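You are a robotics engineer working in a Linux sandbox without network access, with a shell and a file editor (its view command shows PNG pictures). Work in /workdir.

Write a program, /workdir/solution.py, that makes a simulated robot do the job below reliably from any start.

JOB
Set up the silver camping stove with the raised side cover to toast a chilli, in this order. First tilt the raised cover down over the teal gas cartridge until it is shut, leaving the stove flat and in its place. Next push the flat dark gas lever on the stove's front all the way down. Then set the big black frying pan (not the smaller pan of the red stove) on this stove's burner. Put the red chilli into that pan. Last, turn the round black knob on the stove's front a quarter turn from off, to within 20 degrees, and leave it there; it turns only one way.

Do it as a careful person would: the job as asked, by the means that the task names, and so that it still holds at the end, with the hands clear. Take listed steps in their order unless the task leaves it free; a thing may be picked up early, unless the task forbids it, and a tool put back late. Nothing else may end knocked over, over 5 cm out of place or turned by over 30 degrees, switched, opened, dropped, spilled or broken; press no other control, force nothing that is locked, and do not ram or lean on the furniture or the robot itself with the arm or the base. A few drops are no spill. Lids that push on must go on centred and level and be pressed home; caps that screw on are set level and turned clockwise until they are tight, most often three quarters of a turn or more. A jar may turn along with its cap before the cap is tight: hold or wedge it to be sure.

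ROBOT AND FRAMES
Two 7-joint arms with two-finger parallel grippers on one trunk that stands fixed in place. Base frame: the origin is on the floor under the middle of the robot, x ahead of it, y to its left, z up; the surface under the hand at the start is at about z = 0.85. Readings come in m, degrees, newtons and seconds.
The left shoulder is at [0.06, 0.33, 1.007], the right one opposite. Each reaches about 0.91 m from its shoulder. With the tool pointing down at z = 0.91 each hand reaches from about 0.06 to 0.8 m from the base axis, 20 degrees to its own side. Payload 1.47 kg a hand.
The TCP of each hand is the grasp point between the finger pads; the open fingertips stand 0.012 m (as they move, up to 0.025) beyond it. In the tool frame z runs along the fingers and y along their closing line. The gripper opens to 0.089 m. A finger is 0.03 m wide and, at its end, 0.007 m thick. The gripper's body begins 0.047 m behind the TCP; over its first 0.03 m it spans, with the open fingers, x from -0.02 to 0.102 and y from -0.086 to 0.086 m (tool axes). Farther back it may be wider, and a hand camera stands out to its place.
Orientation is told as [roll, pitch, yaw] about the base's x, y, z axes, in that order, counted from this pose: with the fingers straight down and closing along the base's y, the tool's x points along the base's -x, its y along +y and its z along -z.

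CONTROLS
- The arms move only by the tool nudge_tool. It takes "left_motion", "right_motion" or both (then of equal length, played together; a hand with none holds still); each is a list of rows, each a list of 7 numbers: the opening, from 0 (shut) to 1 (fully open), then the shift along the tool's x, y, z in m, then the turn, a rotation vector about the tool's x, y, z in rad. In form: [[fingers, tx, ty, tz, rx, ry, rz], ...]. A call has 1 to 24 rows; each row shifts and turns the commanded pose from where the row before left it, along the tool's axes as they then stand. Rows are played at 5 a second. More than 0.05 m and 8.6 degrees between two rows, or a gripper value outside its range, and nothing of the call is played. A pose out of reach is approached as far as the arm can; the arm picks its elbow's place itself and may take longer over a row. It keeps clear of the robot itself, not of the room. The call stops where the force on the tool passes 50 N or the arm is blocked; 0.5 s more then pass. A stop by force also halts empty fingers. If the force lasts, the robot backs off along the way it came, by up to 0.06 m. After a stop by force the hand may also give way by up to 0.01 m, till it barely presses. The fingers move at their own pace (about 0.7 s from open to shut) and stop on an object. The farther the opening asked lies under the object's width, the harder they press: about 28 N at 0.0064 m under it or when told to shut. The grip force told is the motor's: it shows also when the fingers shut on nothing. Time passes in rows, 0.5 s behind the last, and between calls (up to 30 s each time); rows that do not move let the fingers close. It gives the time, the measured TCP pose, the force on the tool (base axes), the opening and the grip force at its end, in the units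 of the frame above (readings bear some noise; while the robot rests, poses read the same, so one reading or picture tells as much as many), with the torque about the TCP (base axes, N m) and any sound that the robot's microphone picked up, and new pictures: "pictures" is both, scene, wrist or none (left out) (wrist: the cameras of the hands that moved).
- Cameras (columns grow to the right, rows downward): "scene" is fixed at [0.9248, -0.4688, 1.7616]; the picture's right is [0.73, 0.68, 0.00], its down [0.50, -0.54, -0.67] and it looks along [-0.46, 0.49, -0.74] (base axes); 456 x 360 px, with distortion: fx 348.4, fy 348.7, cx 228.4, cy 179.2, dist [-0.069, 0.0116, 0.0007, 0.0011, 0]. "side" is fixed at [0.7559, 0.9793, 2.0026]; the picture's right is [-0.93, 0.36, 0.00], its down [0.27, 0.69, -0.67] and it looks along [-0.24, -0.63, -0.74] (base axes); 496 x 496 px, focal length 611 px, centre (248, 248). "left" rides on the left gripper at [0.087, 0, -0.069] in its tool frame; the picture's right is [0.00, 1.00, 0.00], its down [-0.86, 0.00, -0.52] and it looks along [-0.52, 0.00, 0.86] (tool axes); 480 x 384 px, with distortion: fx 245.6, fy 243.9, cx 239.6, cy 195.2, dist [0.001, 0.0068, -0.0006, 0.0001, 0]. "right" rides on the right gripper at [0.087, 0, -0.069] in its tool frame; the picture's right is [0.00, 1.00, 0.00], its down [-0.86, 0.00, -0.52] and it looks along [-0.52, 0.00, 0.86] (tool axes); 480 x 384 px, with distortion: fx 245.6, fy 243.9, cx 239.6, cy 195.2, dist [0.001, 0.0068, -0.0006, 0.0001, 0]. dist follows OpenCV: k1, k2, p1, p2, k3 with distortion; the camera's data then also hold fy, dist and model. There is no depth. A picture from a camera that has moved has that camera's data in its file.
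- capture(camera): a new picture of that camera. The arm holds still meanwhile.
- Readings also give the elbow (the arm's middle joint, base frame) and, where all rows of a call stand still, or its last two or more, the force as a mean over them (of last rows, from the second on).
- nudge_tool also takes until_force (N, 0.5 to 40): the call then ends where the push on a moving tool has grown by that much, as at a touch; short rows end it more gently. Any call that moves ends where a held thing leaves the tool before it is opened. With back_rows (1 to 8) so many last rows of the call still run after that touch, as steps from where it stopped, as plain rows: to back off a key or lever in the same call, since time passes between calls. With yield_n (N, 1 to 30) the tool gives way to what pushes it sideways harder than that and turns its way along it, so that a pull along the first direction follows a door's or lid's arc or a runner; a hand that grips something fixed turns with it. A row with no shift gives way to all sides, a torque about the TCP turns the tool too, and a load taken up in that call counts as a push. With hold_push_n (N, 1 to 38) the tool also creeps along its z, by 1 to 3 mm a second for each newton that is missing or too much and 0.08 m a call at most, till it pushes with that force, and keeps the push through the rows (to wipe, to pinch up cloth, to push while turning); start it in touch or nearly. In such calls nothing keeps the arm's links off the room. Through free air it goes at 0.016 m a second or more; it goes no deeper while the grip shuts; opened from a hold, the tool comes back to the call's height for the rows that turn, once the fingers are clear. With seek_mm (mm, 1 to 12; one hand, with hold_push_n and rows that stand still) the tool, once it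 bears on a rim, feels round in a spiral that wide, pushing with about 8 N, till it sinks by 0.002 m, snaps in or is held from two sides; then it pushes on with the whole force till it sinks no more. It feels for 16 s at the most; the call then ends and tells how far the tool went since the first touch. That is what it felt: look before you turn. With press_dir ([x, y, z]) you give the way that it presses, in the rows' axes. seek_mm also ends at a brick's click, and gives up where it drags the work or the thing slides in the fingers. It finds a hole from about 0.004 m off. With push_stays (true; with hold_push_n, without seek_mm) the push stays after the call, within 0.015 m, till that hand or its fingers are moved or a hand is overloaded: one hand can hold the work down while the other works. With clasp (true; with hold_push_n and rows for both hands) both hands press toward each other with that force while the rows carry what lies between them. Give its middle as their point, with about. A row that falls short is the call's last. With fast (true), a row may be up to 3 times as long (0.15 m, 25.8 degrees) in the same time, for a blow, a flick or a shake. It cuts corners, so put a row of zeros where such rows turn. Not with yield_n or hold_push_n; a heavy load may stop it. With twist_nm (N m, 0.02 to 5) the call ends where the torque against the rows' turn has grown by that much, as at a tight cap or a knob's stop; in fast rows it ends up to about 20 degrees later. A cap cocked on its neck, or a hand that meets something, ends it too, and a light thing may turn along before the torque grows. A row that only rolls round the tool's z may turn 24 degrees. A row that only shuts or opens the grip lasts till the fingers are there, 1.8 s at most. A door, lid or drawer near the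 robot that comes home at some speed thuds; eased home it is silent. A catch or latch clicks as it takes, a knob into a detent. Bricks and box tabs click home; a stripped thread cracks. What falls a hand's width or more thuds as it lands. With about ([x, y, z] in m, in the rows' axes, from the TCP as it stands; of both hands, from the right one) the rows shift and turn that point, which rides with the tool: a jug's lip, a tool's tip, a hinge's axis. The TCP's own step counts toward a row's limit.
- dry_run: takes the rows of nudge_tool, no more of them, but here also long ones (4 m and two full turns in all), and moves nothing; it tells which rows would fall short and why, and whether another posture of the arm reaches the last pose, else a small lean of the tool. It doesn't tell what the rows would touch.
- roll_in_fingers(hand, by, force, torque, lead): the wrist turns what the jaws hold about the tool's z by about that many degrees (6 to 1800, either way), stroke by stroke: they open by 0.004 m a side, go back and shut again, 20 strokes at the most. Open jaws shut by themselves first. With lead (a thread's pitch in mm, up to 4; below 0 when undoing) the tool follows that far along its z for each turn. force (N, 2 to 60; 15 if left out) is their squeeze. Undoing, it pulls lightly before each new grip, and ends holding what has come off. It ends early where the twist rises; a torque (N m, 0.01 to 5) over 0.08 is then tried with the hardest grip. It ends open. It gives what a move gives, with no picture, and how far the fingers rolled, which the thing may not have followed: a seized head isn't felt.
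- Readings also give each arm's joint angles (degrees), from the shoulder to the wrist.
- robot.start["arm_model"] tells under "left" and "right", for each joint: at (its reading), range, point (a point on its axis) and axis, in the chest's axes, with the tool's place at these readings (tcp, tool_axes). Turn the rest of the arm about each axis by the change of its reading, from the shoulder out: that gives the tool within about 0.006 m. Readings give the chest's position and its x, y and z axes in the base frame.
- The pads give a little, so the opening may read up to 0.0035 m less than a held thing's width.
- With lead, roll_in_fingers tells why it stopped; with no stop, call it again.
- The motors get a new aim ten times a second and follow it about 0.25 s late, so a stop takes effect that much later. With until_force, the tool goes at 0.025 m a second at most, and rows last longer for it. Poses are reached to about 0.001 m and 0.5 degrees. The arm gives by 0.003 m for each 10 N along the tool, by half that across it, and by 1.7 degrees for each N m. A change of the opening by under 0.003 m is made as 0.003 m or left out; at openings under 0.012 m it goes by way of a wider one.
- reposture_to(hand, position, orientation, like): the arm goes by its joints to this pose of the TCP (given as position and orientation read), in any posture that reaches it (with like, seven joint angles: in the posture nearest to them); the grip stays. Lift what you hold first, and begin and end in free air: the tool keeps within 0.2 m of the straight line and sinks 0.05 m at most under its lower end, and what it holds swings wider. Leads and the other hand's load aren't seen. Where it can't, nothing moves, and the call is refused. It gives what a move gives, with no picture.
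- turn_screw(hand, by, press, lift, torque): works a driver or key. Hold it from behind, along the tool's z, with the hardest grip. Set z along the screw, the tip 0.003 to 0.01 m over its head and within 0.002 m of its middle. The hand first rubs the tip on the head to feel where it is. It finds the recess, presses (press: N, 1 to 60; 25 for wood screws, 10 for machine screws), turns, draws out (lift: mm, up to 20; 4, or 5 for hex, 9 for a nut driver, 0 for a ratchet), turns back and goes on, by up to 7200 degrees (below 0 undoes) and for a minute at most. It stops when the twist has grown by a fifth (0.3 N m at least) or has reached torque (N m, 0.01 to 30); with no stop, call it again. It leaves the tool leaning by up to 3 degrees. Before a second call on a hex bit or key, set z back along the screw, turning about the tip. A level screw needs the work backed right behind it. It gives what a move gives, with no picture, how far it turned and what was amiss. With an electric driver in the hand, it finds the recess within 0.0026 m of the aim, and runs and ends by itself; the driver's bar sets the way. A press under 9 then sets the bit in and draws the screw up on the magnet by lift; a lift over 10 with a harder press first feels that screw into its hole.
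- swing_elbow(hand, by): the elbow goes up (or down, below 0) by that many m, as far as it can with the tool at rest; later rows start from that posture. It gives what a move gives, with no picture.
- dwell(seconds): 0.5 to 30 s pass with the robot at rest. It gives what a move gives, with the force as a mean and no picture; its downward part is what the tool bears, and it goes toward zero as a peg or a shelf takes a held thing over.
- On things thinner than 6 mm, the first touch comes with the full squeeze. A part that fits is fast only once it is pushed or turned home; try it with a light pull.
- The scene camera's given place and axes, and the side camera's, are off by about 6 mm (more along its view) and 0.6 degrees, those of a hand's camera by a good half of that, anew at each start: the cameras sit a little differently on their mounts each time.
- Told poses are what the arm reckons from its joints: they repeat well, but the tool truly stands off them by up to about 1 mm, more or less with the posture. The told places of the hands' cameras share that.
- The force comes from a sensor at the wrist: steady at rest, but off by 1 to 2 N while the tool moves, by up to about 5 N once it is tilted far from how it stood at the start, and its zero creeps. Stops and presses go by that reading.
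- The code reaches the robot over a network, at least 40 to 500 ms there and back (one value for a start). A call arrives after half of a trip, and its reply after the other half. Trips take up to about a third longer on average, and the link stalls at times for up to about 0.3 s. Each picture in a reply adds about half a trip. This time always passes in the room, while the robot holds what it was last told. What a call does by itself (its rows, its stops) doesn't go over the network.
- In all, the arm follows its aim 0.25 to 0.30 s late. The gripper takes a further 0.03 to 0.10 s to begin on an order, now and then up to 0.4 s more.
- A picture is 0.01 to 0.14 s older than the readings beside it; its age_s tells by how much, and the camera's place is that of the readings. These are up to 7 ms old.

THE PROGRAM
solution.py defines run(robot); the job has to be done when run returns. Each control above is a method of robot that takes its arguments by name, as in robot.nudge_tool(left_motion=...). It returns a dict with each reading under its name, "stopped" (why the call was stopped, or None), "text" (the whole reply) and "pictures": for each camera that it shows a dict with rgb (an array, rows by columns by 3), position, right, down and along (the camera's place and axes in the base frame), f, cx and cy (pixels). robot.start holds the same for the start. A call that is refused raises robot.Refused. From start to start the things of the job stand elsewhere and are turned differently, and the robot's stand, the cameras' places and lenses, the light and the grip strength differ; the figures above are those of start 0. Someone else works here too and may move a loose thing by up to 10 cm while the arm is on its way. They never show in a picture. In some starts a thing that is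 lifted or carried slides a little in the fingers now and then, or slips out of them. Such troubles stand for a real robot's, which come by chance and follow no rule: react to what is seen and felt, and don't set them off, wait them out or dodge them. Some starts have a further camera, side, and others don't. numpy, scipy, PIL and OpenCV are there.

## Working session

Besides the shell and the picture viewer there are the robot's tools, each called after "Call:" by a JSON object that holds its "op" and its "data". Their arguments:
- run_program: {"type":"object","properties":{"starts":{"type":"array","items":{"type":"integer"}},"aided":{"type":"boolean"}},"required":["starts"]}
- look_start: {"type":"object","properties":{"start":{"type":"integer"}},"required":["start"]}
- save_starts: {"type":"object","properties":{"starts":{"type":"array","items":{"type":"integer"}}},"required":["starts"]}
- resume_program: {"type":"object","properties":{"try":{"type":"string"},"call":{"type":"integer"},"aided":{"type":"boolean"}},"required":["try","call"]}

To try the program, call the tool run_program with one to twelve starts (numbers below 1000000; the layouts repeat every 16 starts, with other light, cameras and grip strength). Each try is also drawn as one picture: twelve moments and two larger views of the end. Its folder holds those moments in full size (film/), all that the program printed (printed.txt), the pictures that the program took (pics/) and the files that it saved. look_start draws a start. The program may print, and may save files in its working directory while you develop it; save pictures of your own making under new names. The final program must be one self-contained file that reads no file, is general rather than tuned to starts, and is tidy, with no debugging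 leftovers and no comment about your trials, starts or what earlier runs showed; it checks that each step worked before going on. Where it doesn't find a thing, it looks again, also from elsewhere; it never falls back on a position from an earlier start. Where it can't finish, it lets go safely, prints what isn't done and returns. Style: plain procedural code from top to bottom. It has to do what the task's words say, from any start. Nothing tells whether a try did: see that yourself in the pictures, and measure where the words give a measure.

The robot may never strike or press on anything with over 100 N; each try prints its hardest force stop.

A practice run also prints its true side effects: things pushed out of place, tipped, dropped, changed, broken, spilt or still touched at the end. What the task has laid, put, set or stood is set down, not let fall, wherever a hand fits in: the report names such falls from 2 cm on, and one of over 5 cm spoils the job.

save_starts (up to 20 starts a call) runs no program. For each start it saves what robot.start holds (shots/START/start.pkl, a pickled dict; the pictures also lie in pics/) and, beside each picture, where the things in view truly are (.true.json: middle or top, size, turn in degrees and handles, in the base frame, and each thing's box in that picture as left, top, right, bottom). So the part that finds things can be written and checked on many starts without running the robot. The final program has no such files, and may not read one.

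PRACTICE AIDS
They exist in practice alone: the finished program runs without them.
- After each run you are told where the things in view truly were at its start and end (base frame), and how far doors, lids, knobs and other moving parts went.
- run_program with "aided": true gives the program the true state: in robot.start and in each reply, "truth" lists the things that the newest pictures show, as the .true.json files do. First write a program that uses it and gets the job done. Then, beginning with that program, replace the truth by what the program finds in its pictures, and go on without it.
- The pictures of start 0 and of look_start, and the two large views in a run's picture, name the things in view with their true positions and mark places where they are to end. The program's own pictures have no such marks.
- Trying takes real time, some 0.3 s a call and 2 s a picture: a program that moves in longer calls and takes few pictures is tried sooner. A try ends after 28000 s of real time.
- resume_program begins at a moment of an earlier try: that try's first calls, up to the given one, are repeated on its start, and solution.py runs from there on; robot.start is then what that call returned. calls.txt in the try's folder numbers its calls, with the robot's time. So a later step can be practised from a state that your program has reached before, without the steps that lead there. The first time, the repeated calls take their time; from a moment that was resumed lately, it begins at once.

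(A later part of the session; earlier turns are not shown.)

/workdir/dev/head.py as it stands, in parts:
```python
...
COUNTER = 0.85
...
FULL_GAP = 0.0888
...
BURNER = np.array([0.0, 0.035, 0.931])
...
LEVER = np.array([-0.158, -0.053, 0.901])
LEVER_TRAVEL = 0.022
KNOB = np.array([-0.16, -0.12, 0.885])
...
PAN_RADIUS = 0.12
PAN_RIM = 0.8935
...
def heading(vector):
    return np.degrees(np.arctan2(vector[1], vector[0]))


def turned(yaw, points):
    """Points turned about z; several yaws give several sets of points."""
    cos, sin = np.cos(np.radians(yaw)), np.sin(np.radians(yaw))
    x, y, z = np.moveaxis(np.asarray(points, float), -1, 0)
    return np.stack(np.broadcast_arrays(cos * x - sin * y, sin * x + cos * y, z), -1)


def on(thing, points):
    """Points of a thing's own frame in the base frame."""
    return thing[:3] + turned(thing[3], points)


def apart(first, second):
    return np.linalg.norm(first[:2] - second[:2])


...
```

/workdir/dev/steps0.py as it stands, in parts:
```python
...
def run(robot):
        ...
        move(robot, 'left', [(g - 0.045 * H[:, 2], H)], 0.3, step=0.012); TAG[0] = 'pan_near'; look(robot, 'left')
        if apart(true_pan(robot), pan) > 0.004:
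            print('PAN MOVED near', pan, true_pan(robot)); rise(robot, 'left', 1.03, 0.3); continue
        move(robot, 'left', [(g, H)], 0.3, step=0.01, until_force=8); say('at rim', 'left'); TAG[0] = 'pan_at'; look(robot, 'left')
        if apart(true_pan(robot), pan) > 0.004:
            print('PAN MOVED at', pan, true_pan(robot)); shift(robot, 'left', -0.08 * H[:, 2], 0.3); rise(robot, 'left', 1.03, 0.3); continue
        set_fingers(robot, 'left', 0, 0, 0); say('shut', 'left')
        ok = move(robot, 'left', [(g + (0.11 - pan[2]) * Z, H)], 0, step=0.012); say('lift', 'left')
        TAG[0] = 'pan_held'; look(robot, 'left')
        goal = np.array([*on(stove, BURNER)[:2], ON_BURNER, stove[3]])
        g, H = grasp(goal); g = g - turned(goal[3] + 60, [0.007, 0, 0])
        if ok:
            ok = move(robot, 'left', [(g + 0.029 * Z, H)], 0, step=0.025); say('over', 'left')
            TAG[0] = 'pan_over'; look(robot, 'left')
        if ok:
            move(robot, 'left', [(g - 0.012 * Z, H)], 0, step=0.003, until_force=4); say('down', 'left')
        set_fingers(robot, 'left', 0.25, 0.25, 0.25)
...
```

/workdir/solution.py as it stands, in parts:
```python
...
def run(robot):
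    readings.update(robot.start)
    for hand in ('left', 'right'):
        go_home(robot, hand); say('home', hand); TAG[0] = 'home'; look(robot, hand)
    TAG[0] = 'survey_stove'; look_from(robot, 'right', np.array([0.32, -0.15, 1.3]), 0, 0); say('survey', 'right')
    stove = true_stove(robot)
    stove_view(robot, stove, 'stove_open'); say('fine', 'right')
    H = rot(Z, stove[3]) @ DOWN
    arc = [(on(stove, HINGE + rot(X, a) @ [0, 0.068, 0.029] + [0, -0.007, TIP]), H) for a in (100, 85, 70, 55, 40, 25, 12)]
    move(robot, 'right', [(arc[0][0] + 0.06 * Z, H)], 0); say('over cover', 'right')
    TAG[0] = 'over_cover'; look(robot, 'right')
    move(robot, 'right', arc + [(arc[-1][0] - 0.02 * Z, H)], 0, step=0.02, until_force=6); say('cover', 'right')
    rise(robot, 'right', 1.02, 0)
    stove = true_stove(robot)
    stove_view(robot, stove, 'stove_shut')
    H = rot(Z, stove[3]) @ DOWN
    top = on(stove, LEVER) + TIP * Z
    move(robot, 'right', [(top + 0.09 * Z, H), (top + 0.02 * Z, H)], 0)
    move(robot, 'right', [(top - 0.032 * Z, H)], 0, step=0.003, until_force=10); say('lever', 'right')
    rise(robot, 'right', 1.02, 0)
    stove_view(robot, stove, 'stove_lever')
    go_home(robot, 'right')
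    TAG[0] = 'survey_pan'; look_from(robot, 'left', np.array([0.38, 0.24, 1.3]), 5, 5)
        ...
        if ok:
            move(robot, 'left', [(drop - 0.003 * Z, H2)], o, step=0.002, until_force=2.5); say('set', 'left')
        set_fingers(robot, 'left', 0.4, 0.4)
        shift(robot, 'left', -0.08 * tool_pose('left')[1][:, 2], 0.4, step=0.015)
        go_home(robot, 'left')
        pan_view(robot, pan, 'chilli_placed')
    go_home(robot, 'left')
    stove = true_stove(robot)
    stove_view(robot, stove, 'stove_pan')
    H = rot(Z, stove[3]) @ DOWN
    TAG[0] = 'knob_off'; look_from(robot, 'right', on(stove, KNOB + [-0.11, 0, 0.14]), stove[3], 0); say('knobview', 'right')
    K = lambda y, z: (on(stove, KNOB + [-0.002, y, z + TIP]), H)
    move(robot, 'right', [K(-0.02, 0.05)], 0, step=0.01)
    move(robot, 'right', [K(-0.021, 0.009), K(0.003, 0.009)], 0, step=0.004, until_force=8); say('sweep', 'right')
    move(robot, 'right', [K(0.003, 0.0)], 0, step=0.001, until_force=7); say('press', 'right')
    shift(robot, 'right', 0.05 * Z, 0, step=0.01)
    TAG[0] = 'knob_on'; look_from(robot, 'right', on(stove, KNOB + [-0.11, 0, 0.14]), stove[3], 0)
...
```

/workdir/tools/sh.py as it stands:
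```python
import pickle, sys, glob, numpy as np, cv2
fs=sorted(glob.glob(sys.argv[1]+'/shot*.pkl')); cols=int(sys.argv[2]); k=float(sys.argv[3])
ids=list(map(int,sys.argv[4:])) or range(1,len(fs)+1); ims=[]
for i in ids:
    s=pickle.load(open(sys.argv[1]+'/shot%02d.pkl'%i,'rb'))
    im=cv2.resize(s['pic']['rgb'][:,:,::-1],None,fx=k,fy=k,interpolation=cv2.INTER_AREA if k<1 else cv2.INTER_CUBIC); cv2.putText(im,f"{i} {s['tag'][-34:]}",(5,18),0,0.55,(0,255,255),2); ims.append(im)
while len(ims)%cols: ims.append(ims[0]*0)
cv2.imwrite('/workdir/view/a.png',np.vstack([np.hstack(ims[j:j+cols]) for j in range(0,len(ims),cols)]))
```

```bash
cd /workdir && for s in 3 6; do echo == $s; sed -n '7,40p' runs/013_start$s/log.txt | cut -c1-210; done; python3 tools/sh.py runs/013_start3 6 0.66 10 11 12 13 14 15 16 17 18 19 20 21 22 23 24 25 26 27; grep -n "left the\|heard" runs/013_start[36]/calls.txt | head
```

```text
== 3
lever 33.5 [0.3576, -0.196, 0.9042] [0.5, -0.3, -0.1] F [-0.6, -0.6, 1.8] gap 0.0 22.2 q [64, -30, -38, 150, -22, 56, -138] el 1.28  the row's line, as far along as the tool got 
panview 42.2 [0.4719, 0.2005, 1.1426] [0.2, 8.1, -0.5] F [-0.1, 0.6, 0.2] gap 0.0888 0.0 q [23, 0, -7, 87, 2, 101, -164] el 1.3 None 
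at rim 49.3 [0.4202, 0.2577, 0.8873] [-30.1, 0.1, 59.8] F [0.4, 0.1, 0.2] gap 0.0263 0.0 q [23, -28, -14, 168, 22, 11, -131] el 1.29 None 
shut 51.2 [0.4203, 0.2573, 0.8876] [-30.0, -0.1, 59.7] F [1.3, -1.6, 1.5] gap 0.0031 25.7 q [23, -28, -13, 168, 22, 11, -131] el 1.29 None 
lift 53.9 [0.4199, 0.2591, 0.9967] [-29.5, 0.0, 60.2] F [1.4, 0.1, -5.2] gap 0.0031 25.3 q [11, -42, -4, 158, 14, 37, -122] el 1.26 None 
over 57.4 [0.4119, -0.0567, 0.9991] [-30.3, 0.2, 59.8] F [0.4, 0.3, -5.3] gap 0.0031 25.2 q [3, -12, 45, 132, -3, 28, -67] el 1.3 None 
down 59.8 [0.4112, -0.0569, 0.9827] [-31.0, 0.5, 59.8] F [0.1, 1.0, -2.9] gap 0.0031 26.1 q [2, -10, 46, 134, -6, 24, -65] el 1.3  the row's line, as far along as the tool got 
panview 66.4 [0.501, -0.0996, 1.2138] [0.1, -16.2, -10.0] F [0.5, 0.3, 0.2] gap 0.0888 0.0 q [37, 36, 35, 30, -34, 105, -139] el 1.22 None 
survey 70.3 [0.5789, 0.4174, 1.1313] [0.1, 0.2, 25.1] F [0.1, 0.5, -0.1] gap 0.0888 0.1 q [-39, 14, 37, 75, -9, 94, -159] el 1.28 None 
turned 72.0 [0.5866, 0.4616, 1.0808] [0.1, -0.2, 39.9] F [0.1, 0.1, 0.3] gap 0.0888 0.0 q [-41, 15, 33, 82, -8, 85, -149] el 1.28 None 
hover 73.5 [0.5703, 0.4477, 0.9493] [0.1, -0.2, 39.8] F [0.3, 0.4, 0.3] gap 0.0888 0.1 q [-42, 13, 32, 106, -8, 63, -148] el 1.28 None 
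touch 79.9 [0.5699, 0.4477, 0.8744] [-0.3, 0.0, 40.1] F [-0.1, 0.4, 0.5] gap 0.0356 0.0 q [-41, 18, 30, 112, -11, 52, -145] el 1.27  the row's line, as far along as the tool got 
up 80.8 [0.57, 0.4475, 0.8767] [-0.3, -0.1, 40.1] F [0.1, 0.5, -0.1] gap 0.0356 0.0 q [-41, 18, 30, 112, -11, 52, -145] el 1.27 None 
lifted 88.5 [0.5695, 0.4477, 0.9166] [-0.3, -0.1, 40.1] F [0.3, 0.4, -0.1] gap 0.0171 0.1 q [-42, 15, 31, 110, -8, 58, -147] el 1.28 None 
over pan 89.9 [0.5813, 0.3699, 0.938] [0.1, -0.3, 32.1] F [0.2, 0.3, -0.1] gap 0.0148 0.0 q [-36, 14, 34, 108, -9, 61, -146] el 1.28 l; the commanded pose is now the measured one 
turned 105.1 [0.5889, 0.4403, 1.0808] [-0.2, -0.2, 46.6] F [0.2, 0.5, -0.1] gap 0.0888 0.1 q [-1, 13, -13, 83, 3, 84, -147] el 1.28 None 
hover 106.7 [0.571, 0.4239, 0.9399] [0.1, 0.2, 47.1] F [0.0, 0.5, 0.0] gap 0.0888 0.0 q [0, 11, -12, 108, 3, 61, -145] el 1.28 None 
touch 112.2 [0.5727, 0.4239, 0.8744] [0.0, 0.0, 47.2] F [0.5, 0.4, 0.6] gap 0.0356 0.1 q [0, 16, -11, 113, 4, 51, -146] el 1.28  the row's line, as far along as the tool got 
up 113.0 [0.5724, 0.424, 0.8766] [-0.1, 0.0, 47.2] F [0.3, 0.4, 0.0] gap 0.0356 0.0 q [0, 16, -11, 113, 4, 52, -146] el 1.27 None 
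lifted 124.9 [0.5725, 0.4238, 0.9167] [-0.1, 0.0, 47.2] F [0.2, 0.3, 0.0] gap 0.0137 5.5 q [0, 13, -11, 110, 3, 58, -145] el 1.28 None 
over pan 131.5 [0.5005, -0.1001, 0.9779] [0.3, 0.2, -7.9] F [0.1, 0.5, 0.5] gap 0.0137 6.0 q [35, 30, 14, 75, -7, 76, -140] el 1.24 None 
set 134.3 [0.5024, -0.1002, 0.9613] [-0.2, 0.0, -7.9] F [0.5, 0.1, 0.4] gap 0.0137 5.6 q [34, 30, 14, 78, -7, 73, -140] el 1.23  the row's line, as far along as the tool got 
knobview 154.6 [0.3314, -0.2625, 0.9551] [0.4, -0.1, -0.1] F [-0.3, -0.4, 0.6] gap 0.0888 0.0 q [27, -40, -12, 152, -8, 67, -159] el 1.27 None 
sweep 160.2 [0.3532, -0.2603, 0.9195] [-0.1, -0.2, -0.1] F [-0.2, -1.5, 0.8] gap 0.0 19.7 q [28, -32, -14, 153, -9, 58, -159] el 1.28 None 
press 163.1 [0.3538, -0.2598, 0.9133] [0.2, -0.1, 0.0] F [0.1, -0.5, 1.0] gap 0.0 20.0 q [28, -31, -14, 154, -9, 56, -159] el 1.28  the row's line, as far along as the tool got 
== 6
lever 34.9 [0.4081, -0.1458, 0.9043] [0.1, 0.1, 0.1] F [-0.6, 0.0, 1.0] gap 0.0 21.4 q [-6, -12, 33, 138, 8, 52, -159] el 1.3  the row's line, as far along as the tool got 
panview 45.0 [0.5223, 0.2447, 1.1431] [-0.1, 7.9, 6.0] F [0.1, 0.0, 0.1] gap 0.0887 0.1 q [19, 8, -11, 77, 4, 103, -166] el 1.29 None 
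at rim 53.2 [0.471, 0.3086, 0.8868] [-29.9, 0.0, 60.3] F [-0.2, -0.3, 0.3] gap 0.0269 0.0 q [26, -18, -26, 158, 30, 13, -147] el 1.3 None 
shut 55.1 [0.4714, 0.3085, 0.8873] [-29.9, 0.1, 60.0] F [-1.0, -2.1, 3.6] gap 0.0027 25.7 q [27, -18, -26, 158, 30, 14, -148] el 1.3 None 
lift 57.7 [0.4688, 0.3089, 0.9962] [-29.9, -0.1, 60.3] F [0.0, -0.1, -5.9] gap 0.0031 25.3 q [12, -31, -14, 150, 14, 35, -131] el 1.28 None 
over 61.1 [0.4614, -0.006, 0.9986] [-30.5, 0.3, 59.6] F [0.3, 0.6, -5.1] gap 0.0031 25.3 q [11, -10, 29, 133, -1, 25, -78] el 1.3 None 
down 64.8 [0.4608, -0.0057, 0.9682] [-30.2, -0.1, 60.0] F [-0.1, -0.5, -2.6] gap 0.0031 25.7 q [10, -7, 31, 136, -6, 21, -74] el 1.3  the row's line, as far along as the tool got 
panview 71.8 [0.5408, -0.0534, 1.2132] [-0.3, -16.0, -9.9] F [-0.2, 0.8, 0.5] gap 0.0887 0.2 q [31, 32, 25, 38, -23, 100, -145] el 1.23 None 
survey 76.0 [0.5796, 0.4157, 1.1335] [0.4, 0.0, 25.0] F [0.1, 0.0, 0.0] gap 0.0887 0.0 q [-13, 12, 5, 74, -1, 94, -164] el 1.28 None 
turned 78.1 [0.605, 0.3998, 1.0797] [0.0, 0.0, 7.8] F [0.1, 0.5, -0.1] gap 0.0887 0.0 q [-26, 16, 23, 80, -6, 86, -176] el 1.28 None 
hover 81.4 [0.7861, 0.4241, 0.9489] [-0.3, -11.9, 8.1] F [0.3, 0.5, 0.0] gap 0.0887 0.2 q [-17, 50, 19, 51, -16, 69, -173] el 1.16 None 
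touch 89.0 [0.8008, 0.4239, 0.877] [0.2, -12.1, 7.9] F [-0.3, 0.3, 1.0] gap 0.0354 0.1 q [-16, 56, 18, 52, -18, 62, -172] el 1.13  the row's line, as far along as the tool got 
up 89.8 [0.7996, 0.4237, 0.8778] [0.2, -12.1, 8.0] F [-0.1, 0.0, 0.3] gap 0.0354 0.1 q [-16, 56, 18, 52, -18, 62, -172] el 1.13 None 
lifted 97.7 [0.7918, 0.4226, 0.9175] [0.2, -12.1, 8.0] F [-0.1, 0.1, 0.0] gap 0.0167 4.9 q [-16, 52, 19, 53, -17, 65, -172] el 1.15 None 
over pan 100.6 [0.7139, 0.2219, 0.9874] [0.0, -12.0, -8.9] F [0.1, 0.4, 0.0] gap 0.015 0.0 q [-10, 31, 28, 78, -17, 62, -170] el 1.23 l; the commanded pose is now the measured one 
turned 114.7 [0.6058, 0.2541, 1.081] [-0.1, -0.1, 40.9] F [0.2, 0.0, 0.1] gap 0.0887 0.0 q [11, 15, -4, 79, 1, 86, -132] el 1.28 None 
hover 116.7 [0.7435, 0.251, 0.9419] [-2.3, -2.1, 40.9] F [0.4, 0.2, 0.9] gap 0.0887 0.1 q [10, 46, -6, 54, 5, 76, -134] el 1.17 None 
touch 122.5 [0.7464, 0.251, 0.8753] [-2.1, -1.9, 40.9] F [-0.4, 0.2, 1.3] gap 0.036 0.6 q [10, 49, -5, 61, 4, 68, -134] el 1.16  the row's line, as far along as the tool got 
up 123.4 [0.7465, 0.2511, 0.8772] [-2.1, -2.0, 40.9] F [0.1, 0.3, 0.2] gap 0.036 0.0 q [10, 48, -5, 61, 4, 68, -134] el 1.16 None 
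lifted 137.1 [0.7444, 0.2518, 0.9175] [-2.1, -2.0, 40.9] F [0.1, 0.1, 0.0] gap 0.0136 6.4 q [9, 47, -5, 58, 4, 73, -134] el 1.17 None 
over pan 141.6 [0.5816, -0.0539, 0.9803] [-2.5, -1.9, 11.6] F [0.2, 0.5, -0.1] gap 0.0136 6.8 q [34, 34, 4, 68, -2, 74, -131] el 1.22 None 
set 144.6 [0.5816, -0.0542, 0.9626] [-2.5, -1.9, 11.5] F [-0.1, 0.6, 0.8] gap 0.0136 6.5 q [34, 34, 4, 71, -2, 72, -131] el 1.22  the row's line, as far along as the tool got 
knobview 164.4 [0.3823, -0.2133, 0.9551] [0.3, 0.0, 0.0] F [-0.5, -0.1, 0.0] gap 0.0887 0.1 q [29, -24, -9, 142, -4, 62, -157] el 1.3 None 
sweep 170.0 [0.4033, -0.2101, 0.9182] [0.1, 0.1, 0.0] F [-0.1, -2.1, 1.2] gap 0.0 22.0 q [30, -17, -10, 143, -4, 54, -158] el 1.3 None 
press 172.6 [0.4031, -0.2081, 0.9132] [0.1, -0.4, 0.4] F [-0.1, 0.2, 0.0] gap 0.0 22.8 q [30, -17, -10, 144, -4, 53, -158] el 1.3  the row's line, as far along as the tool got 
```

View /workdir/view/a.png

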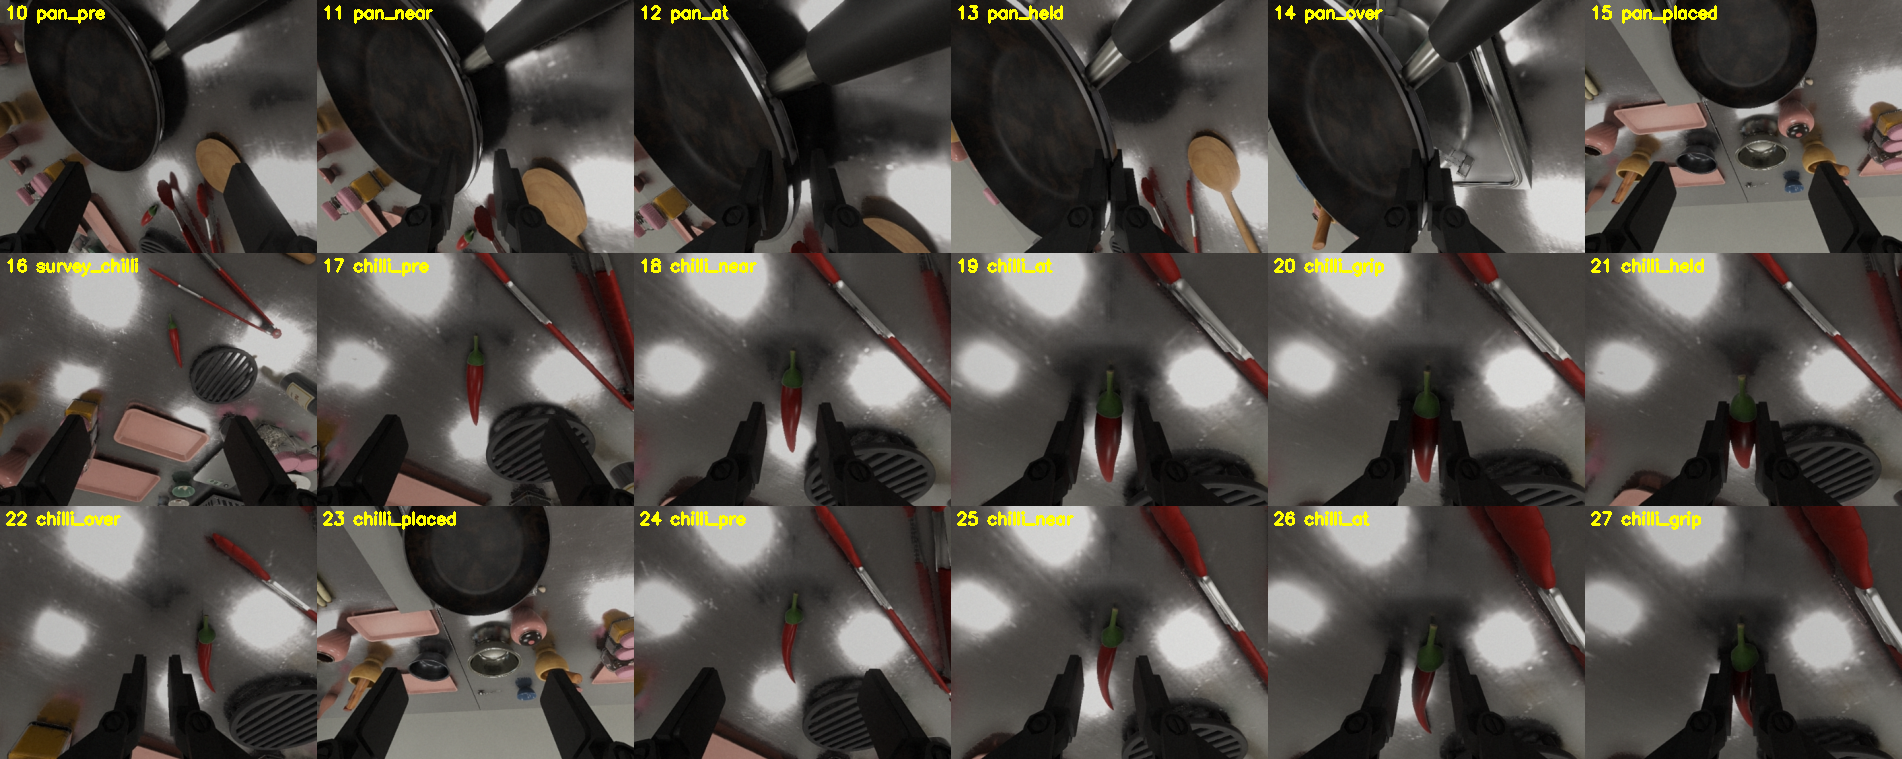

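```bash
cd /workdir
cat > dev/see.py <<'E'
# ---------------------------------------------------------------- seeing

def project(view, points):
    local = (points - view['position']) @ np.array([view['right'], view['down'], view['along']]).T
    depth = np.maximum(local[..., 2], 1e-3)
    x, y = np.clip(local[..., 0] / depth, -2, 2), np.clip(local[..., 1] / depth, -2, 2)
    k1, k2, p1, p2, k3 = view.get('dist', np.zeros(5))
    r2 = x * x + y * y
    radial = 1 + r2 * (k1 + r2 * (k2 + r2 * k3))
    u = x * radial + 2 * p1 * x * y + p2 * (r2 + 2 * x * x)
    v = y * radial + 2 * p2 * x * y + p1 * (r2 + 2 * y * y)
    return np.stack([view['f'] * u + view['cx'], view.get('fy', view['f']) * v + view['cy']], -1)


def sample(image, pixels):
    """The image's values at these pixels; NaN outside it."""
    return cv2.remap(image.astype(np.float32), pixels.astype(np.float32), None, cv2.INTER_LINEAR,
                     borderValue=(np.nan,) * 4)


def plan(view, middle, half, cell):
    """The picture laid onto a level square around a point: the places of its cells and their colours."""
    ticks = np.arange(-half, half, cell)
    x, y = np.meshgrid(ticks, ticks, indexing='ij')
    places = middle + np.stack([x, y, 0 * x], -1)
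    return places, np.nan_to_num(sample(view['rgb'], project(view, places)))


def edge(start, end, bright, count):
    """Points along a straight edge, each with the way toward the edge's brighter side."""
    return np.hstack([np.linspace(start, end, count), np.tile(bright, (count, 1))])


def circle(middle, radius, angles):
    """Points along the edge of a dark, level disc."""
    outward = turned(np.asarray(angles, float), X)
    return np.hstack([middle + radius * outward, outward])


def edge_strength(view, outline, poses, width):
    """For each pose, how clearly the picture shows the outline there, from -1 to 1."""
    points = poses[:, None, :3] + turned(poses[:, 3:], outline[:, :3])
    pixels = project(view, points)
    across = project(view, points + 1e-3 * turned(poses[:, 3:], outline[:, 3:])) - pixels
    across *= width / (np.linalg.norm(across, axis=-1, keepdims=True) + 1e-9)
    gray = cv2.GaussianBlur(view['rgb'].astype(np.float32).mean(2), (0, 0), width / 2)
    light, dark = sample(gray, pixels + across), sample(gray, pixels - across)
    return np.nan_to_num(np.tanh(3 * (light - dark) / (light + dark + 20))).mean(1)


def fit(view, outline, guess, spans, step):
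    """The pose within spans of the guess at which an outline matches best, and its edge strength."""
    pose, spans = np.array(guess, float), np.array(spans, float)
    distance = np.linalg.norm(on(pose, outline[:, :3].mean(0)) - view['position'])
    while True:
        steps = step * np.array([1, 1, 1, 400])
        ticks = [size * np.arange(-round(span / size), round(span / size) + 1) for span, size in zip(spans, steps)]
        poses = pose + np.array(list(itertools.product(*ticks)))
        width = max(1.3, 0.9 * step * view['f'] / distance)
        strengths = np.concatenate([edge_strength(view, outline, poses[first:first + 2000], width)
                                    for first in range(0, len(poses), 2000)])
        pose = poses[strengths.argmax()]
        if step < 0.0004:
            return pose, strengths.max()
        spans, step = 1.5 * steps * (spans > 0), step / 2


def finger_outline():
    """The open fingers' outline in the tool frame, as the hand's camera sees it."""
    edges = []
    for side in (-1, 1):
        inner, outer = side * FULL_GAP / 2, side * 0.052
        edges += [edge([0.016, side * 0.0472, 0.0111], [0.016, side * 0.051, 0.0111], Z, 10),
                  edge([0.016, outer, 0.009], [0.016, outer + side * 0.0005, -0.007], side * Y, 10),
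                  edge([0.012, inner, 0.0105], [-0.008, inner, 0.0105], -side * Y, 10),
                  edge([-0.0125, inner, 0.0055], [-0.0125, inner, -0.0095], -side * Y, 10)]
    return np.vstack(edges)


def mount_offset(views, poses):
    """How far a hand's camera sits from its told place, in tool axes, judged by its own fingers.

    The brightest value of several pictures keeps the fingers dark and clears what lies behind them.
    """
    view = dict(views[0], rgb=np.max([each['rgb'] for each in views], axis=0))
    view['position'] = np.mean([axes.T @ (each['position'] - tcp) for each, (tcp, axes) in zip(views, poses)], 0)
    for name in ('right', 'down', 'along'):
        view[name] = np.mean([axes.T @ each[name] for each, (_, axes) in zip(views, poses)], 0)
    fingers, strength = fit(view, finger_outline(), [0, 0, 0, 0], [0.016, 0.014, 0.018, 0], 0.002)
    return -fingers[:3], strength


E
cat > tools/ld.py <<'E'
import pickle, glob, sys
exec(open('/workdir/dev/head.py').read()); exec(open('/workdir/dev/see.py').read())
np.set_printoptions(precision=4, suppress=True, linewidth=200)
def t_stove(s):
    t=s['truth']['silver stove']; return np.array([*t['centre'][:2],0,t['yaw']%360-180])
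def t_pan(s):
    t=s['truth']['frying pan']; yaw=t['yaw']%360-180
    return np.array([*(np.array(t['centre'])+turned(yaw,[0.0855,0,0]))[:2],t['foot_top_z'][0]-0.85,yaw])
def t_chilli(s):
    t=s['truth']['chilli']; return np.array([*t['centre'][:2],t['centre'][2]-0.85,t['yaw']])
def load(run, verbose=False):
    S=[pickle.load(open(f,'rb')) for f in sorted(glob.glob(run+'/shot*.pkl'))]
    if not any(np.any(s['mount']) for s in S):
        try: M=pickle.load(open(run+'/mount.pkl','rb'))
        except Exception:
            M={}
            for h in('left','right'):
                c=[s for s in S if s['cam']==h and s['tag'].startswith(('home','survey'))]
                M[h],st=mount_offset([s['pic'] for s in c],[s['pose'] for s in c]); print(run,h,M[h]*1000,st)
            pickle.dump(M,open(run+'/mount.pkl','wb'))
        for s in S: s['mount']=M[s['cam']]
    for i,s in enumerate(S):
        s['view']=dict(s['pic'],position=s['pic']['position']+s['pose'][1]@s['mount']); s['id']=run.split('/')[-1]+':%d'%(i+1)
    return S
def draw(view,pts,box=None,k=2,gam=0.6):
    x0,y0,w,h=box or (0,0,480,384)
    im=cv2.resize((255*(view['rgb'][y0:y0+h,x0:x0+w,::-1]/255)**gam).astype(np.uint8),None,fx=k,fy=k,interpolation=cv2.INTER_CUBIC)
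    for u in (project(view,np.asarray(pts)) if len(pts) else []): cv2.circle(im,(int((u[0]-x0+.5)*k),int((u[1]-y0+.5)*k)),1,(0,255,0),-1)
    return im
def tile(ims,cols,out='/workdir/view/a.png'):
    ims=list(ims)
    while len(ims)%cols: ims.append(ims[0]*0)
    cv2.imwrite(out,np.vstack([np.hstack(ims[j:j+cols]) for j in range(0,len(ims),cols)]))
E
cat > /tmp/s1.py <<'E'
exec(open('/workdir/tools/ld.py').read())
R=[load(r) for r in sorted(glob.glob('runs/013*'))]
def orth(s,z):
    x,y=np.meshgrid(np.arange(-.175,.075,.0004),np.arange(-.19,.09,.0004),indexing='ij')
    P=on(t_stove(s),np.stack([x,y,0*x+z],-1)); return np.nan_to_num(sample(s['view']['rgb'],project(s['view'],P)))[...,::-1]
ims=[]
for tag,z in(('stove_open',.9),('stove_shut',.918),('stove_pan',.907)):
    im=np.mean([orth(s,z) for S in R for s in S if s['tag']==tag],0); im=(255*(im/255)**.65).astype(np.uint8).copy()
    for y in range(-180,90,20): cv2.putText(im,str(y),(int((y+190)/.4)-12,22),0,.35,(0,255,255)); cv2.line(im,(int((y+190)/.4),0),(int((y+190)/.4),10),(0,255,255))
    for x in range(-160,70,20): cv2.putText(im,str(x),(12,int((x+175)/.4)+4),0,.35,(0,255,255)); cv2.line(im,(0,int((x+175)/.4)),(10,int((x+175)/.4)),(0,255,255))
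    ims.append(im)
tile(ims,3)
E
time python3 /tmp/s1.py
```

```text
runs/013_start11 left [3.25 1.25 0.25] 0.856997
runs/013_start11 right [-5.75  2.75  7.5 ] 0.79645175
runs/013_start14 left [-0.25 -2.75 -1.75] 0.78370464
runs/013_start14 right [2.5  2.75 2.  ] 0.8248126
runs/013_start2 left [ 1.75 -0.    4.5 ] 0.8282671
runs/013_start2 right [ 2.5  -0.5  -7.25] 0.8166641
runs/013_start3 left [-3.    2.    8.25] 0.8034048
runs/013_start3 right [-1.75 -3.5   0.5 ] 0.8261816
runs/013_start4 left [ 0.25 -1.   -0.5 ] 0.84258175
runs/013_start4 right [ 2.75  1.25 -0.  ] 0.8106533
runs/013_start5 left [-3.    0.25  2.  ] 0.85269654
runs/013_start5 right [ 1.75 -3.5  -0.  ] 0.8021785
runs/013_start6 left [-1.75  1.5  -1.25] 0.8605221
runs/013_start6 right [-5.    0.75  8.5 ] 0.7946327
runs/013_start7 left [ 3.25 -4.   -1.75] 0.86252487
runs/013_start7 right [-6.   -1.    5.75] 0.7740529
real	0m6.665s
user	0m5.490s
sys	0m1.060s
```

View /workdir/view/a.png

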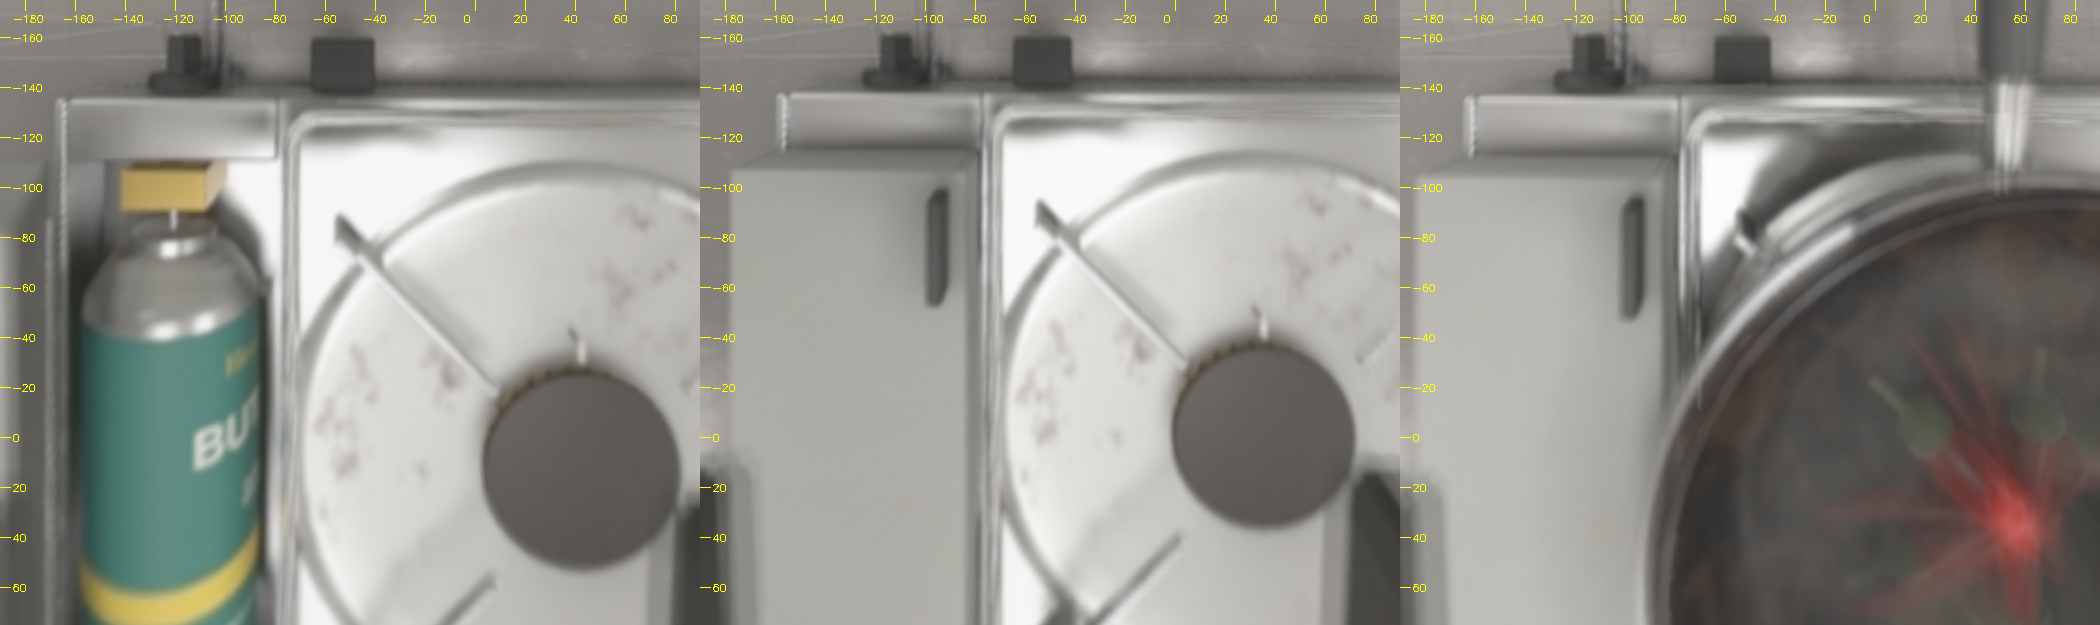

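```bash
cd /workdir && cat > /tmp/s2.py <<'E'
exec(open('/workdir/tools/ld.py').read())
R=[load(r) for r in sorted(glob.glob('runs/013*'))]
def orth(s):
    z,y=np.meshgrid(np.arange(.03,-.03,-.00025),np.arange(.03,-.03,-.00025),indexing='ij')
    P=on(t_stove(s),KNOB+np.stack([0*y-.0005,y,z],-1)); im=np.nan_to_num(sample(s['view']['rgb'],project(s['view'],P)))[...,::-1]
    im=(255*(im/255)**.6).astype(np.uint8).copy(); cv2.circle(im,(120,120),60,(0,255,0),1); cv2.circle(im,(120,120),1,(0,255,0),1); return im
tile([orth(s) for tag in('knob_off','knob_on') for S in R for s in S if s['tag']==tag],8)
E
time python3 /tmp/s2.py
```

```text
real	0m1.324s
user	0m1.111s
sys	0m0.270s
```

View /workdir/view/a.png

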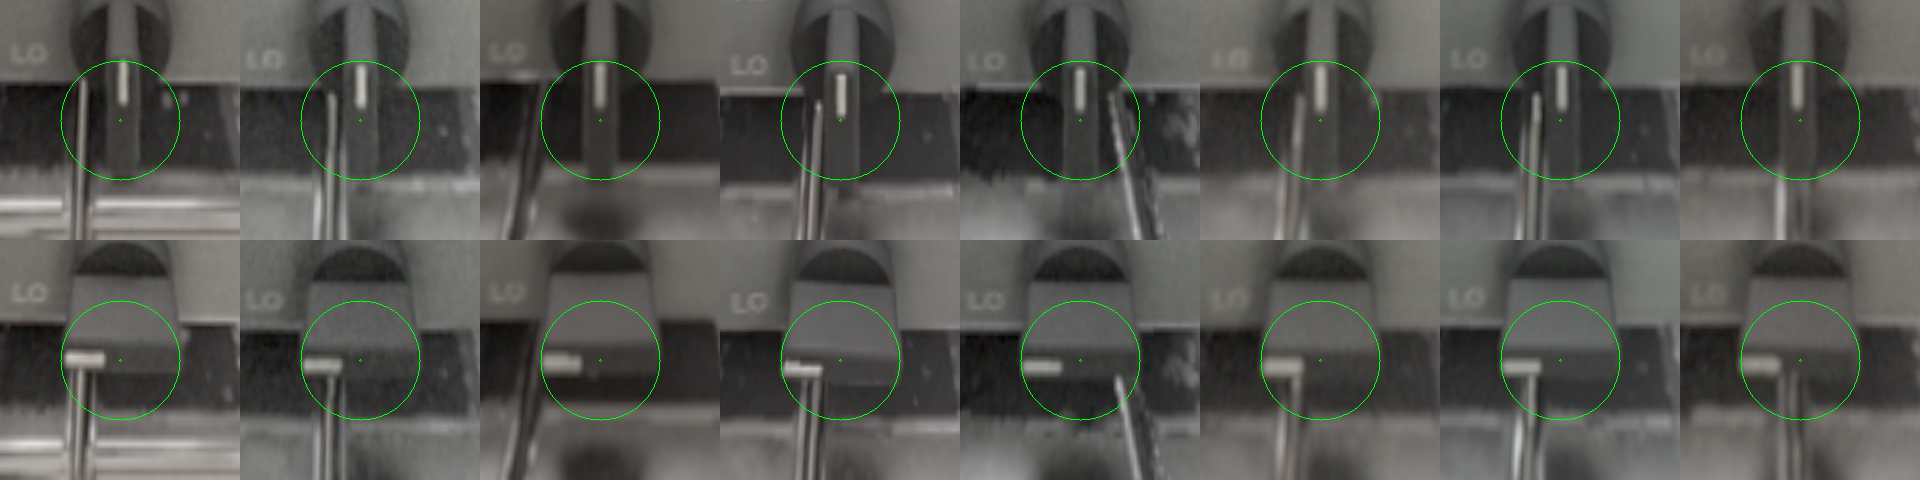

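```bash
cd /workdir && cat >> dev/see.py <<'E'
def colours(rgb):
    """Red, green and blue, balanced so that the steel counter is grey."""
    rgb = cv2.GaussianBlur(rgb.astype(np.float32), (0, 0), 0.8)
    low, high = rgb.min(2), rgb.max(2)
    steel = rgb[(low > 35) & (high < 235) & (high - low < 0.25 * high)]
    cast = np.median(steel / steel.mean(1, keepdims=True), 0) if len(steel) else np.ones(3)
    return np.moveaxis(rgb / cast, 2, 0)


def blobs(mask, places, least):
    """The places of each connected patch with at least so many cells, largest first."""
    count, labels, stats, _ = cv2.connectedComponentsWithStats(mask.astype(np.uint8))
    order = sorted(range(1, count), key=lambda label: -stats[label, cv2.CC_STAT_AREA])
    return [places[labels == label] for label in order if stats[label, cv2.CC_STAT_AREA] >= least]


def teal_patches(view, middle, half):
    places, rgb = plan(view, np.array([*middle[:2], 0.925]), half, 0.003)
    red, green, blue = colours(rgb)
    teal = (green > 1.4 * red + 8) & (blue > 1.15 * red + 4) & (green > 0.95 * blue)
    return blobs(teal, places, 120)


def stove_outline(done):
    """The stove's edges that show once the steps in done are done."""
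    lever = LEVER[2] - LEVER_TRAVEL * ('lever' in done)
    edges = [edge([-0.16, -0.063, lever], [-0.16, -0.043, lever], -X, 8),
             edge([-0.158, -0.0655, lever], [-0.143, -0.0655, lever], -Y, 7),
             edge([-0.158, -0.0405, lever], [-0.143, -0.0405, lever], Y, 7),
             edge([-0.1605, -0.122, 0.9], [-0.1605, -0.118, 0.9], -X, 3),
             edge([-0.158, -0.124, 0.9], [-0.148, -0.124, 0.9], -Y, 4),
             edge([-0.1355, -0.16, 0.907], [-0.1355, 0.0, 0.907], X, 20)]
    if 'cover' in done:
        edges += [edge([-0.103, -0.093, 0.951], [-0.073, -0.093, 0.951], -Y, 8),
                  edge([-0.103, -0.0865, 0.9425], [-0.073, -0.0865, 0.9425], Y, 8),
                  edge([-0.069, -0.092, 0.951], [-0.069, -0.089, 0.951], X, 3)]
    if 'pan' not in done:
        edges += [circle(np.array([0, 0.035, 0.918]), 0.0365, np.linspace(-120, 120, 25))]
    return np.vstack(edges)


def spot_stove(view, middle):
    """The stove's rough pose from the teal cartridge and the burner cap beside it, or None."""
    cap = circle(np.array([0, 0, 0.918]), 0.0365, np.arange(0, 360, 12))
    for patch in teal_patches(view, middle, 0.45)[:2]:
        cartridge = patch.mean(0)
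        burner, strength = fit(view, cap, [*cartridge[:2], 0, 0], [0.19, 0.19, 0, 0], 0.006)
        if strength > 0.45 and 0.11 < apart(burner, cartridge) < 0.2:
            yaw = heading(burner[:3] - cartridge) - 97
            guess = [*(burner[:3] - turned(yaw, BURNER))[:2], 0, yaw]
            return fit(view, stove_outline([]), guess, [0.016, 0.016, 0, 14], 0.004)[0]
    return None


def fit_stove(view, guess, done):
    """The stove's pose near a guess, else farther from it; None if it isn't seen."""
    for spans in ([0.012, 0.012, 0, 6], [0.12, 0.12, 0, 24]):
        stove, strength = fit(view, stove_outline(done), guess, spans, 0.003 if spans[0] < 0.1 else 0.004)
        DEBUG.append(strength)
        if strength > 0.3:
            return stove
    return None


def rim_outline(angles):
    return circle(PAN_RIM * Z, PAN_RADIUS, angles)


def fit_pan(view, guess, span):
    """The pan's pose within span of a guess, at the guess's height; None if it isn't seen."""
    pan, strength = fit(view, rim_outline(np.arange(0, 360, 6)), guess, [span, span, 0, 0], 0.008)
    DEBUG.append(strength)
    handle = np.vstack([edge([-0.16, side * 0.0105, 0.888], [-0.27, side * 0.012, 0.898], side * Y, 20)
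                        for side in (-1, 1)])
    pan, held = fit(view, handle, pan, [0, 0, 0, 180], 0.004)
    DEBUG.append(held)
    pan[3] = (pan[3] + 180) % 360 - 180
    return pan


def find_chilli(view, middle, half):
    """The chilli around a point on a surface: the pose of its neck, with yaw toward the stem, or None.

    Only the chilli has a green cap joined to a red body.
    """
    cell = 0.001 if half < 0.2 else 0.0015
    places, rgb = plan(view, np.array([*middle[:2], COUNTER + middle[2] + 0.009]), half, cell)
    red, green, blue = colours(rgb)
    body = places[red > 1.75 * np.maximum(green, blue) + 6]
    best, most = None, 0
    for patch in blobs((green > 1.1 * red + 2) & (green > 1.25 * blue + 4), places, 3e-5 / cell ** 2):
        cap = np.median(patch, 0)
        distance = np.linalg.norm(body - cap, axis=1)
        neck, shoulder = body[distance < 0.022], body[distance < 0.045]
        area = len(shoulder) * cell ** 2
        if len(neck) * cell ** 2 > 4e-5 and 1.5e-4 < area < 9e-4 and len(patch) * cell ** 2 < 8e-4 and area > most:
            yaw = heading(cap - shoulder.mean(0))
            inward = np.percentile((cap - neck) @ turned(yaw, X), 10) + 0.006
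            best, most = np.array([*(cap - turned(yaw, [inward, 0, 0]))[:2], middle[2], yaw]), area
            DEBUG.append((round(area * 1e6), round(len(patch) * cell ** 2 * 1e6), round(len(neck) * cell ** 2 * 1e6)))
    return best


def knob_angle(view, stove):
    """How far the knob's white pointer stands from OFF, in degrees; None if it isn't seen."""
    tries = np.array(list(itertools.product(np.arange(-10, 146, 2), np.arange(-3, 3.1, 0.5), np.arange(-4, 4.1, 0.5))))
    angle, centre = np.radians(tries[:, :1, None]), KNOB + 1e-3 * (tries[:, 1:2, None] * Y + tries[:, 2:, None] * Z)
    outward, across = np.sin(angle) * Y + np.cos(angle) * Z, np.cos(angle) * Y - np.sin(angle) * Z
    pointer = centre + np.linspace(0.005, 0.013, 7)[:, None] * outward
    gray = view['rgb'].mean(2)
    line, one_side, other_side = (sample(gray, project(view, on(stove, pointer + offset * across)))
                                  for offset in (0, -0.003, 0.003))
    tail = sample(gray, project(view, on(stove, 2 * centre - pointer)))
    around = (one_side + other_side + tail) / 3
    strengths = np.nan_to_num((line - around) / (line + around + 40)).mean(1)
    DEBUG.append(strengths.max())
    return float(tries[strengths.argmax(), 0]) if strengths.max() > 0.15 else None


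DEBUG = []
E
cat > /tmp/s3.py <<'E'
exec(open('/workdir/tools/ld.py').read())
import time, collections
R=[load(r) for r in sorted(glob.glob('runs/01[23]*'))]
out=collections.defaultdict(list)
def err(a,b):
    if a is None: return [np.nan]*3
    d=turned(-b[3],a[:3]-b[:3])*1000; return [d[0],d[1],(a[3]-b[3]+180)%360-180]
for S in R:
  for s in S:
    v=s['view']; tag=s['tag']; DEBUG.clear(); t0=time.time()
    if tag=='survey_stove': e=err(spot_stove(v,np.array([.55,-.1])),t_stove(s))
    elif tag.startswith('stove_'):
        done={'open':[],'shut':['cover'],'lever':['cover','lever'],'pan':['cover','lever','pan']}[tag[6:]]
        e=err(fit_stove(v,t_stove(s)+[.005,-.004,0,2],done),t_stove(s))
    elif tag in('survey_pan','pan','pan_placed','pan_pre','pan_near','pan_at'):
        t=t_pan(s); e=err(fit_pan(v,t+[.02,-.03,0,0],.3 if 'survey' in tag else .12),t)
    elif tag in('knob_on','knob_off'):
        a=knob_angle(v,t_stove(s)); e=[np.nan if a is None else a-s['truth']['silver stove knob']['now']]
    else: continue
    out[tag].append(list(e)+DEBUG[:2]+[time.time()-t0])
for k,v in out.items():
    try: v=np.array(v,float)
    except Exception: print(k,v); continue
    print(k,'n',len(v),'nan',np.isnan(v[:,0]).sum(),'\n  mean',np.nanmean(v,0).round(2),'min',np.nanmin(v,0).round(2),'max',np.nanmax(v,0).round(2))
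E
time python3 /tmp/s3.py
```

```text
runs/012_start0 left [3.   3.75 2.25] 0.8293892
runs/012_start0 right [-1.    2.25  2.75] 0.8299877
runs/012_start9 left [-1. -4. -8.] 0.8616328
runs/012_start9 right [ 6.25 -0.   -1.  ] 0.8152032
survey_stove n 10 nan 0 
  mean [-1.39  0.35 -0.23  0.2 ] min [-4.01 -1.52 -1.61  0.18] max [1.42 2.13 0.67 0.22]
stove_open n 10 nan 0 
  mean [-0.63 -0.02 -0.13  0.65  0.06] min [-2.5  -1.01 -0.55  0.56  0.04] max [0.89 0.7  0.35 0.72 0.07]
stove_shut n 10 nan 0 
  mean [-0.68 -0.02 -0.07  0.66  0.07] min [-2.5  -0.61 -0.55  0.6   0.05] max [0.89 1.06 0.35 0.7  0.08]
stove_lever n 10 nan 0 
  mean [-0.56 -0.14 -0.16  0.66  0.07] min [-2.5  -1.   -0.7   0.63  0.05] max [1.27 0.97 0.2  0.72 0.08]
survey_pan n 10 nan 0 
  mean [-9.93  3.38  0.89  0.5   0.53  0.19] min [-13.75  -1.5   -0.1    0.44   0.19   0.17] max [-6.    8.5   1.5   0.56  0.72  0.22]
pan n 10 nan 0 
  mean [-3.57  5.05 14.99  0.4   0.29  0.08] min [-7.25  2.25  1.1   0.39  0.14  0.08] max [  3.25   7.75 135.7    0.42   0.44   0.09]
pan_pre n 10 nan 0 
  mean [-11.68  -0.5  -75.81   0.37   0.2    0.09] min [-18.5   -6.25 -77.7    0.33   0.18   0.08] max [ -1.5    4.25 -72.1    0.48   0.22   0.1 ]
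pan_placed n 10 nan 0 
  mean [ -8.94   0.44 -29.04   0.42   0.17   0.09] min [ -11.38   -3.83 -176.2     0.38    0.1     0.08] max [ -4.66   6.91 154.5    0.48   0.22   0.1 ]
stove_pan n 10 nan 0 
  mean [-0.52 -0.17 -0.2   0.67  0.06] min [-2.13 -1.72 -0.7   0.61  0.05] max [1.66 0.7  0.2  0.72 0.06]
knob_off n 10 nan 0 
  mean [-0.6   0.52  0.11] min [-2.    0.47  0.09] max [2.   0.55 0.12]
knob_on n 10 nan 0 
  mean [-0.53  0.48  0.11] min [-10.9   0.4   0.1] max [3.4  0.55 0.12]
pan_near n 8 nan 0 
  mean [ -11.22   -3.41 -151.27    0.28    0.11    0.09] min [ -20.5    -7.   -153.      0.23    0.1     0.08] max [  -3.75   -0.5  -150.4     0.32    0.13    0.1 ]
pan_at n 8 nan 0 
  mean [  -8.59  -10.94 -159.      0.19    0.14    0.09] min [ -16.5   -18.   -180.      0.14    0.06    0.08] max [   1.75   -1.25 -144.2     0.23    0.2     0.11]
real	0m14.305s
user	0m12.757s
sys	0m1.796s
```

```bash
cd /workdir && cat > /tmp/s4.py <<'E'
exec(open('/workdir/tools/ld.py').read())
S=load('runs/013_start4')
ims=[]
for tag in('pan','pan_near','pan_at','pan_held','pan_placed','stove_pan'):
    s=[s for s in S if s['tag']==tag][0]; t=t_pan(s)
    pts=on(t,rim_outline(np.arange(0,360,10))[:,:3]); h=on(t,np.vstack([edge([-0.16, side * 0.0105, 0.888], [-0.27, side * 0.012, 0.898], side * Y, 6) for side in (-1, 1)])[:,:3])
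    ims.append(draw(s['view'],np.vstack([pts,h]),k=1.5)); print(tag,t,s['truth']['frying pan'])
tile(ims,3)
E
python3 /tmp/s4.py | cut -c1-220
```

```text
pan [0.5705 0.25   0.     0.    ] {'name': 'frying pan', 'centre': [0.485, 0.25, 0.884], 'size': [0.411, 0.24, 0.069], 'yaw': 180.0, 'tilt': 0, 'foot_top_z': [0.85, 0.919]}
pan_near [0.5705 0.25   0.     0.    ] {'name': 'frying pan', 'centre': [0.485, 0.25, 0.884], 'size': [0.411, 0.24, 0.069], 'yaw': 180.0, 'tilt': 0, 'foot_top_z': [0.85, 0.919]}
pan_at [0.5705 0.25   0.     0.    ] {'name': 'frying pan', 'centre': [0.485, 0.25, 0.884], 'size': [0.411, 0.24, 0.069], 'yaw': 180.0, 'tilt': 0, 'foot_top_z': [0.85, 0.919]}
pan_held [0.5713 0.257  0.107  4.    ] {'name': 'frying pan', 'centre': [0.486, 0.251, 0.992], 'size': [0.411, 0.24, 0.069], 'yaw': -176.0, 'tilt': 0, 'foot_top_z': [0.957, 1.028]}
pan_placed [ 0.5003 -0.055   0.081  -4.    ] {'name': 'frying pan', 'centre': [0.415, -0.049, 0.965], 'size': [0.411, 0.24, 0.069], 'yaw': 176.0, 'tilt': 0, 'foot_top_z': [0.931, 1.0]}
stove_pan [ 0.5003 -0.055   0.081  -4.    ] {'name': 'frying pan', 'centre': [0.415, -0.049, 0.965], 'size': [0.411, 0.24, 0.069], 'yaw': 176.0, 'tilt': 0, 'foot_top_z': [0.931, 1.0]}
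```

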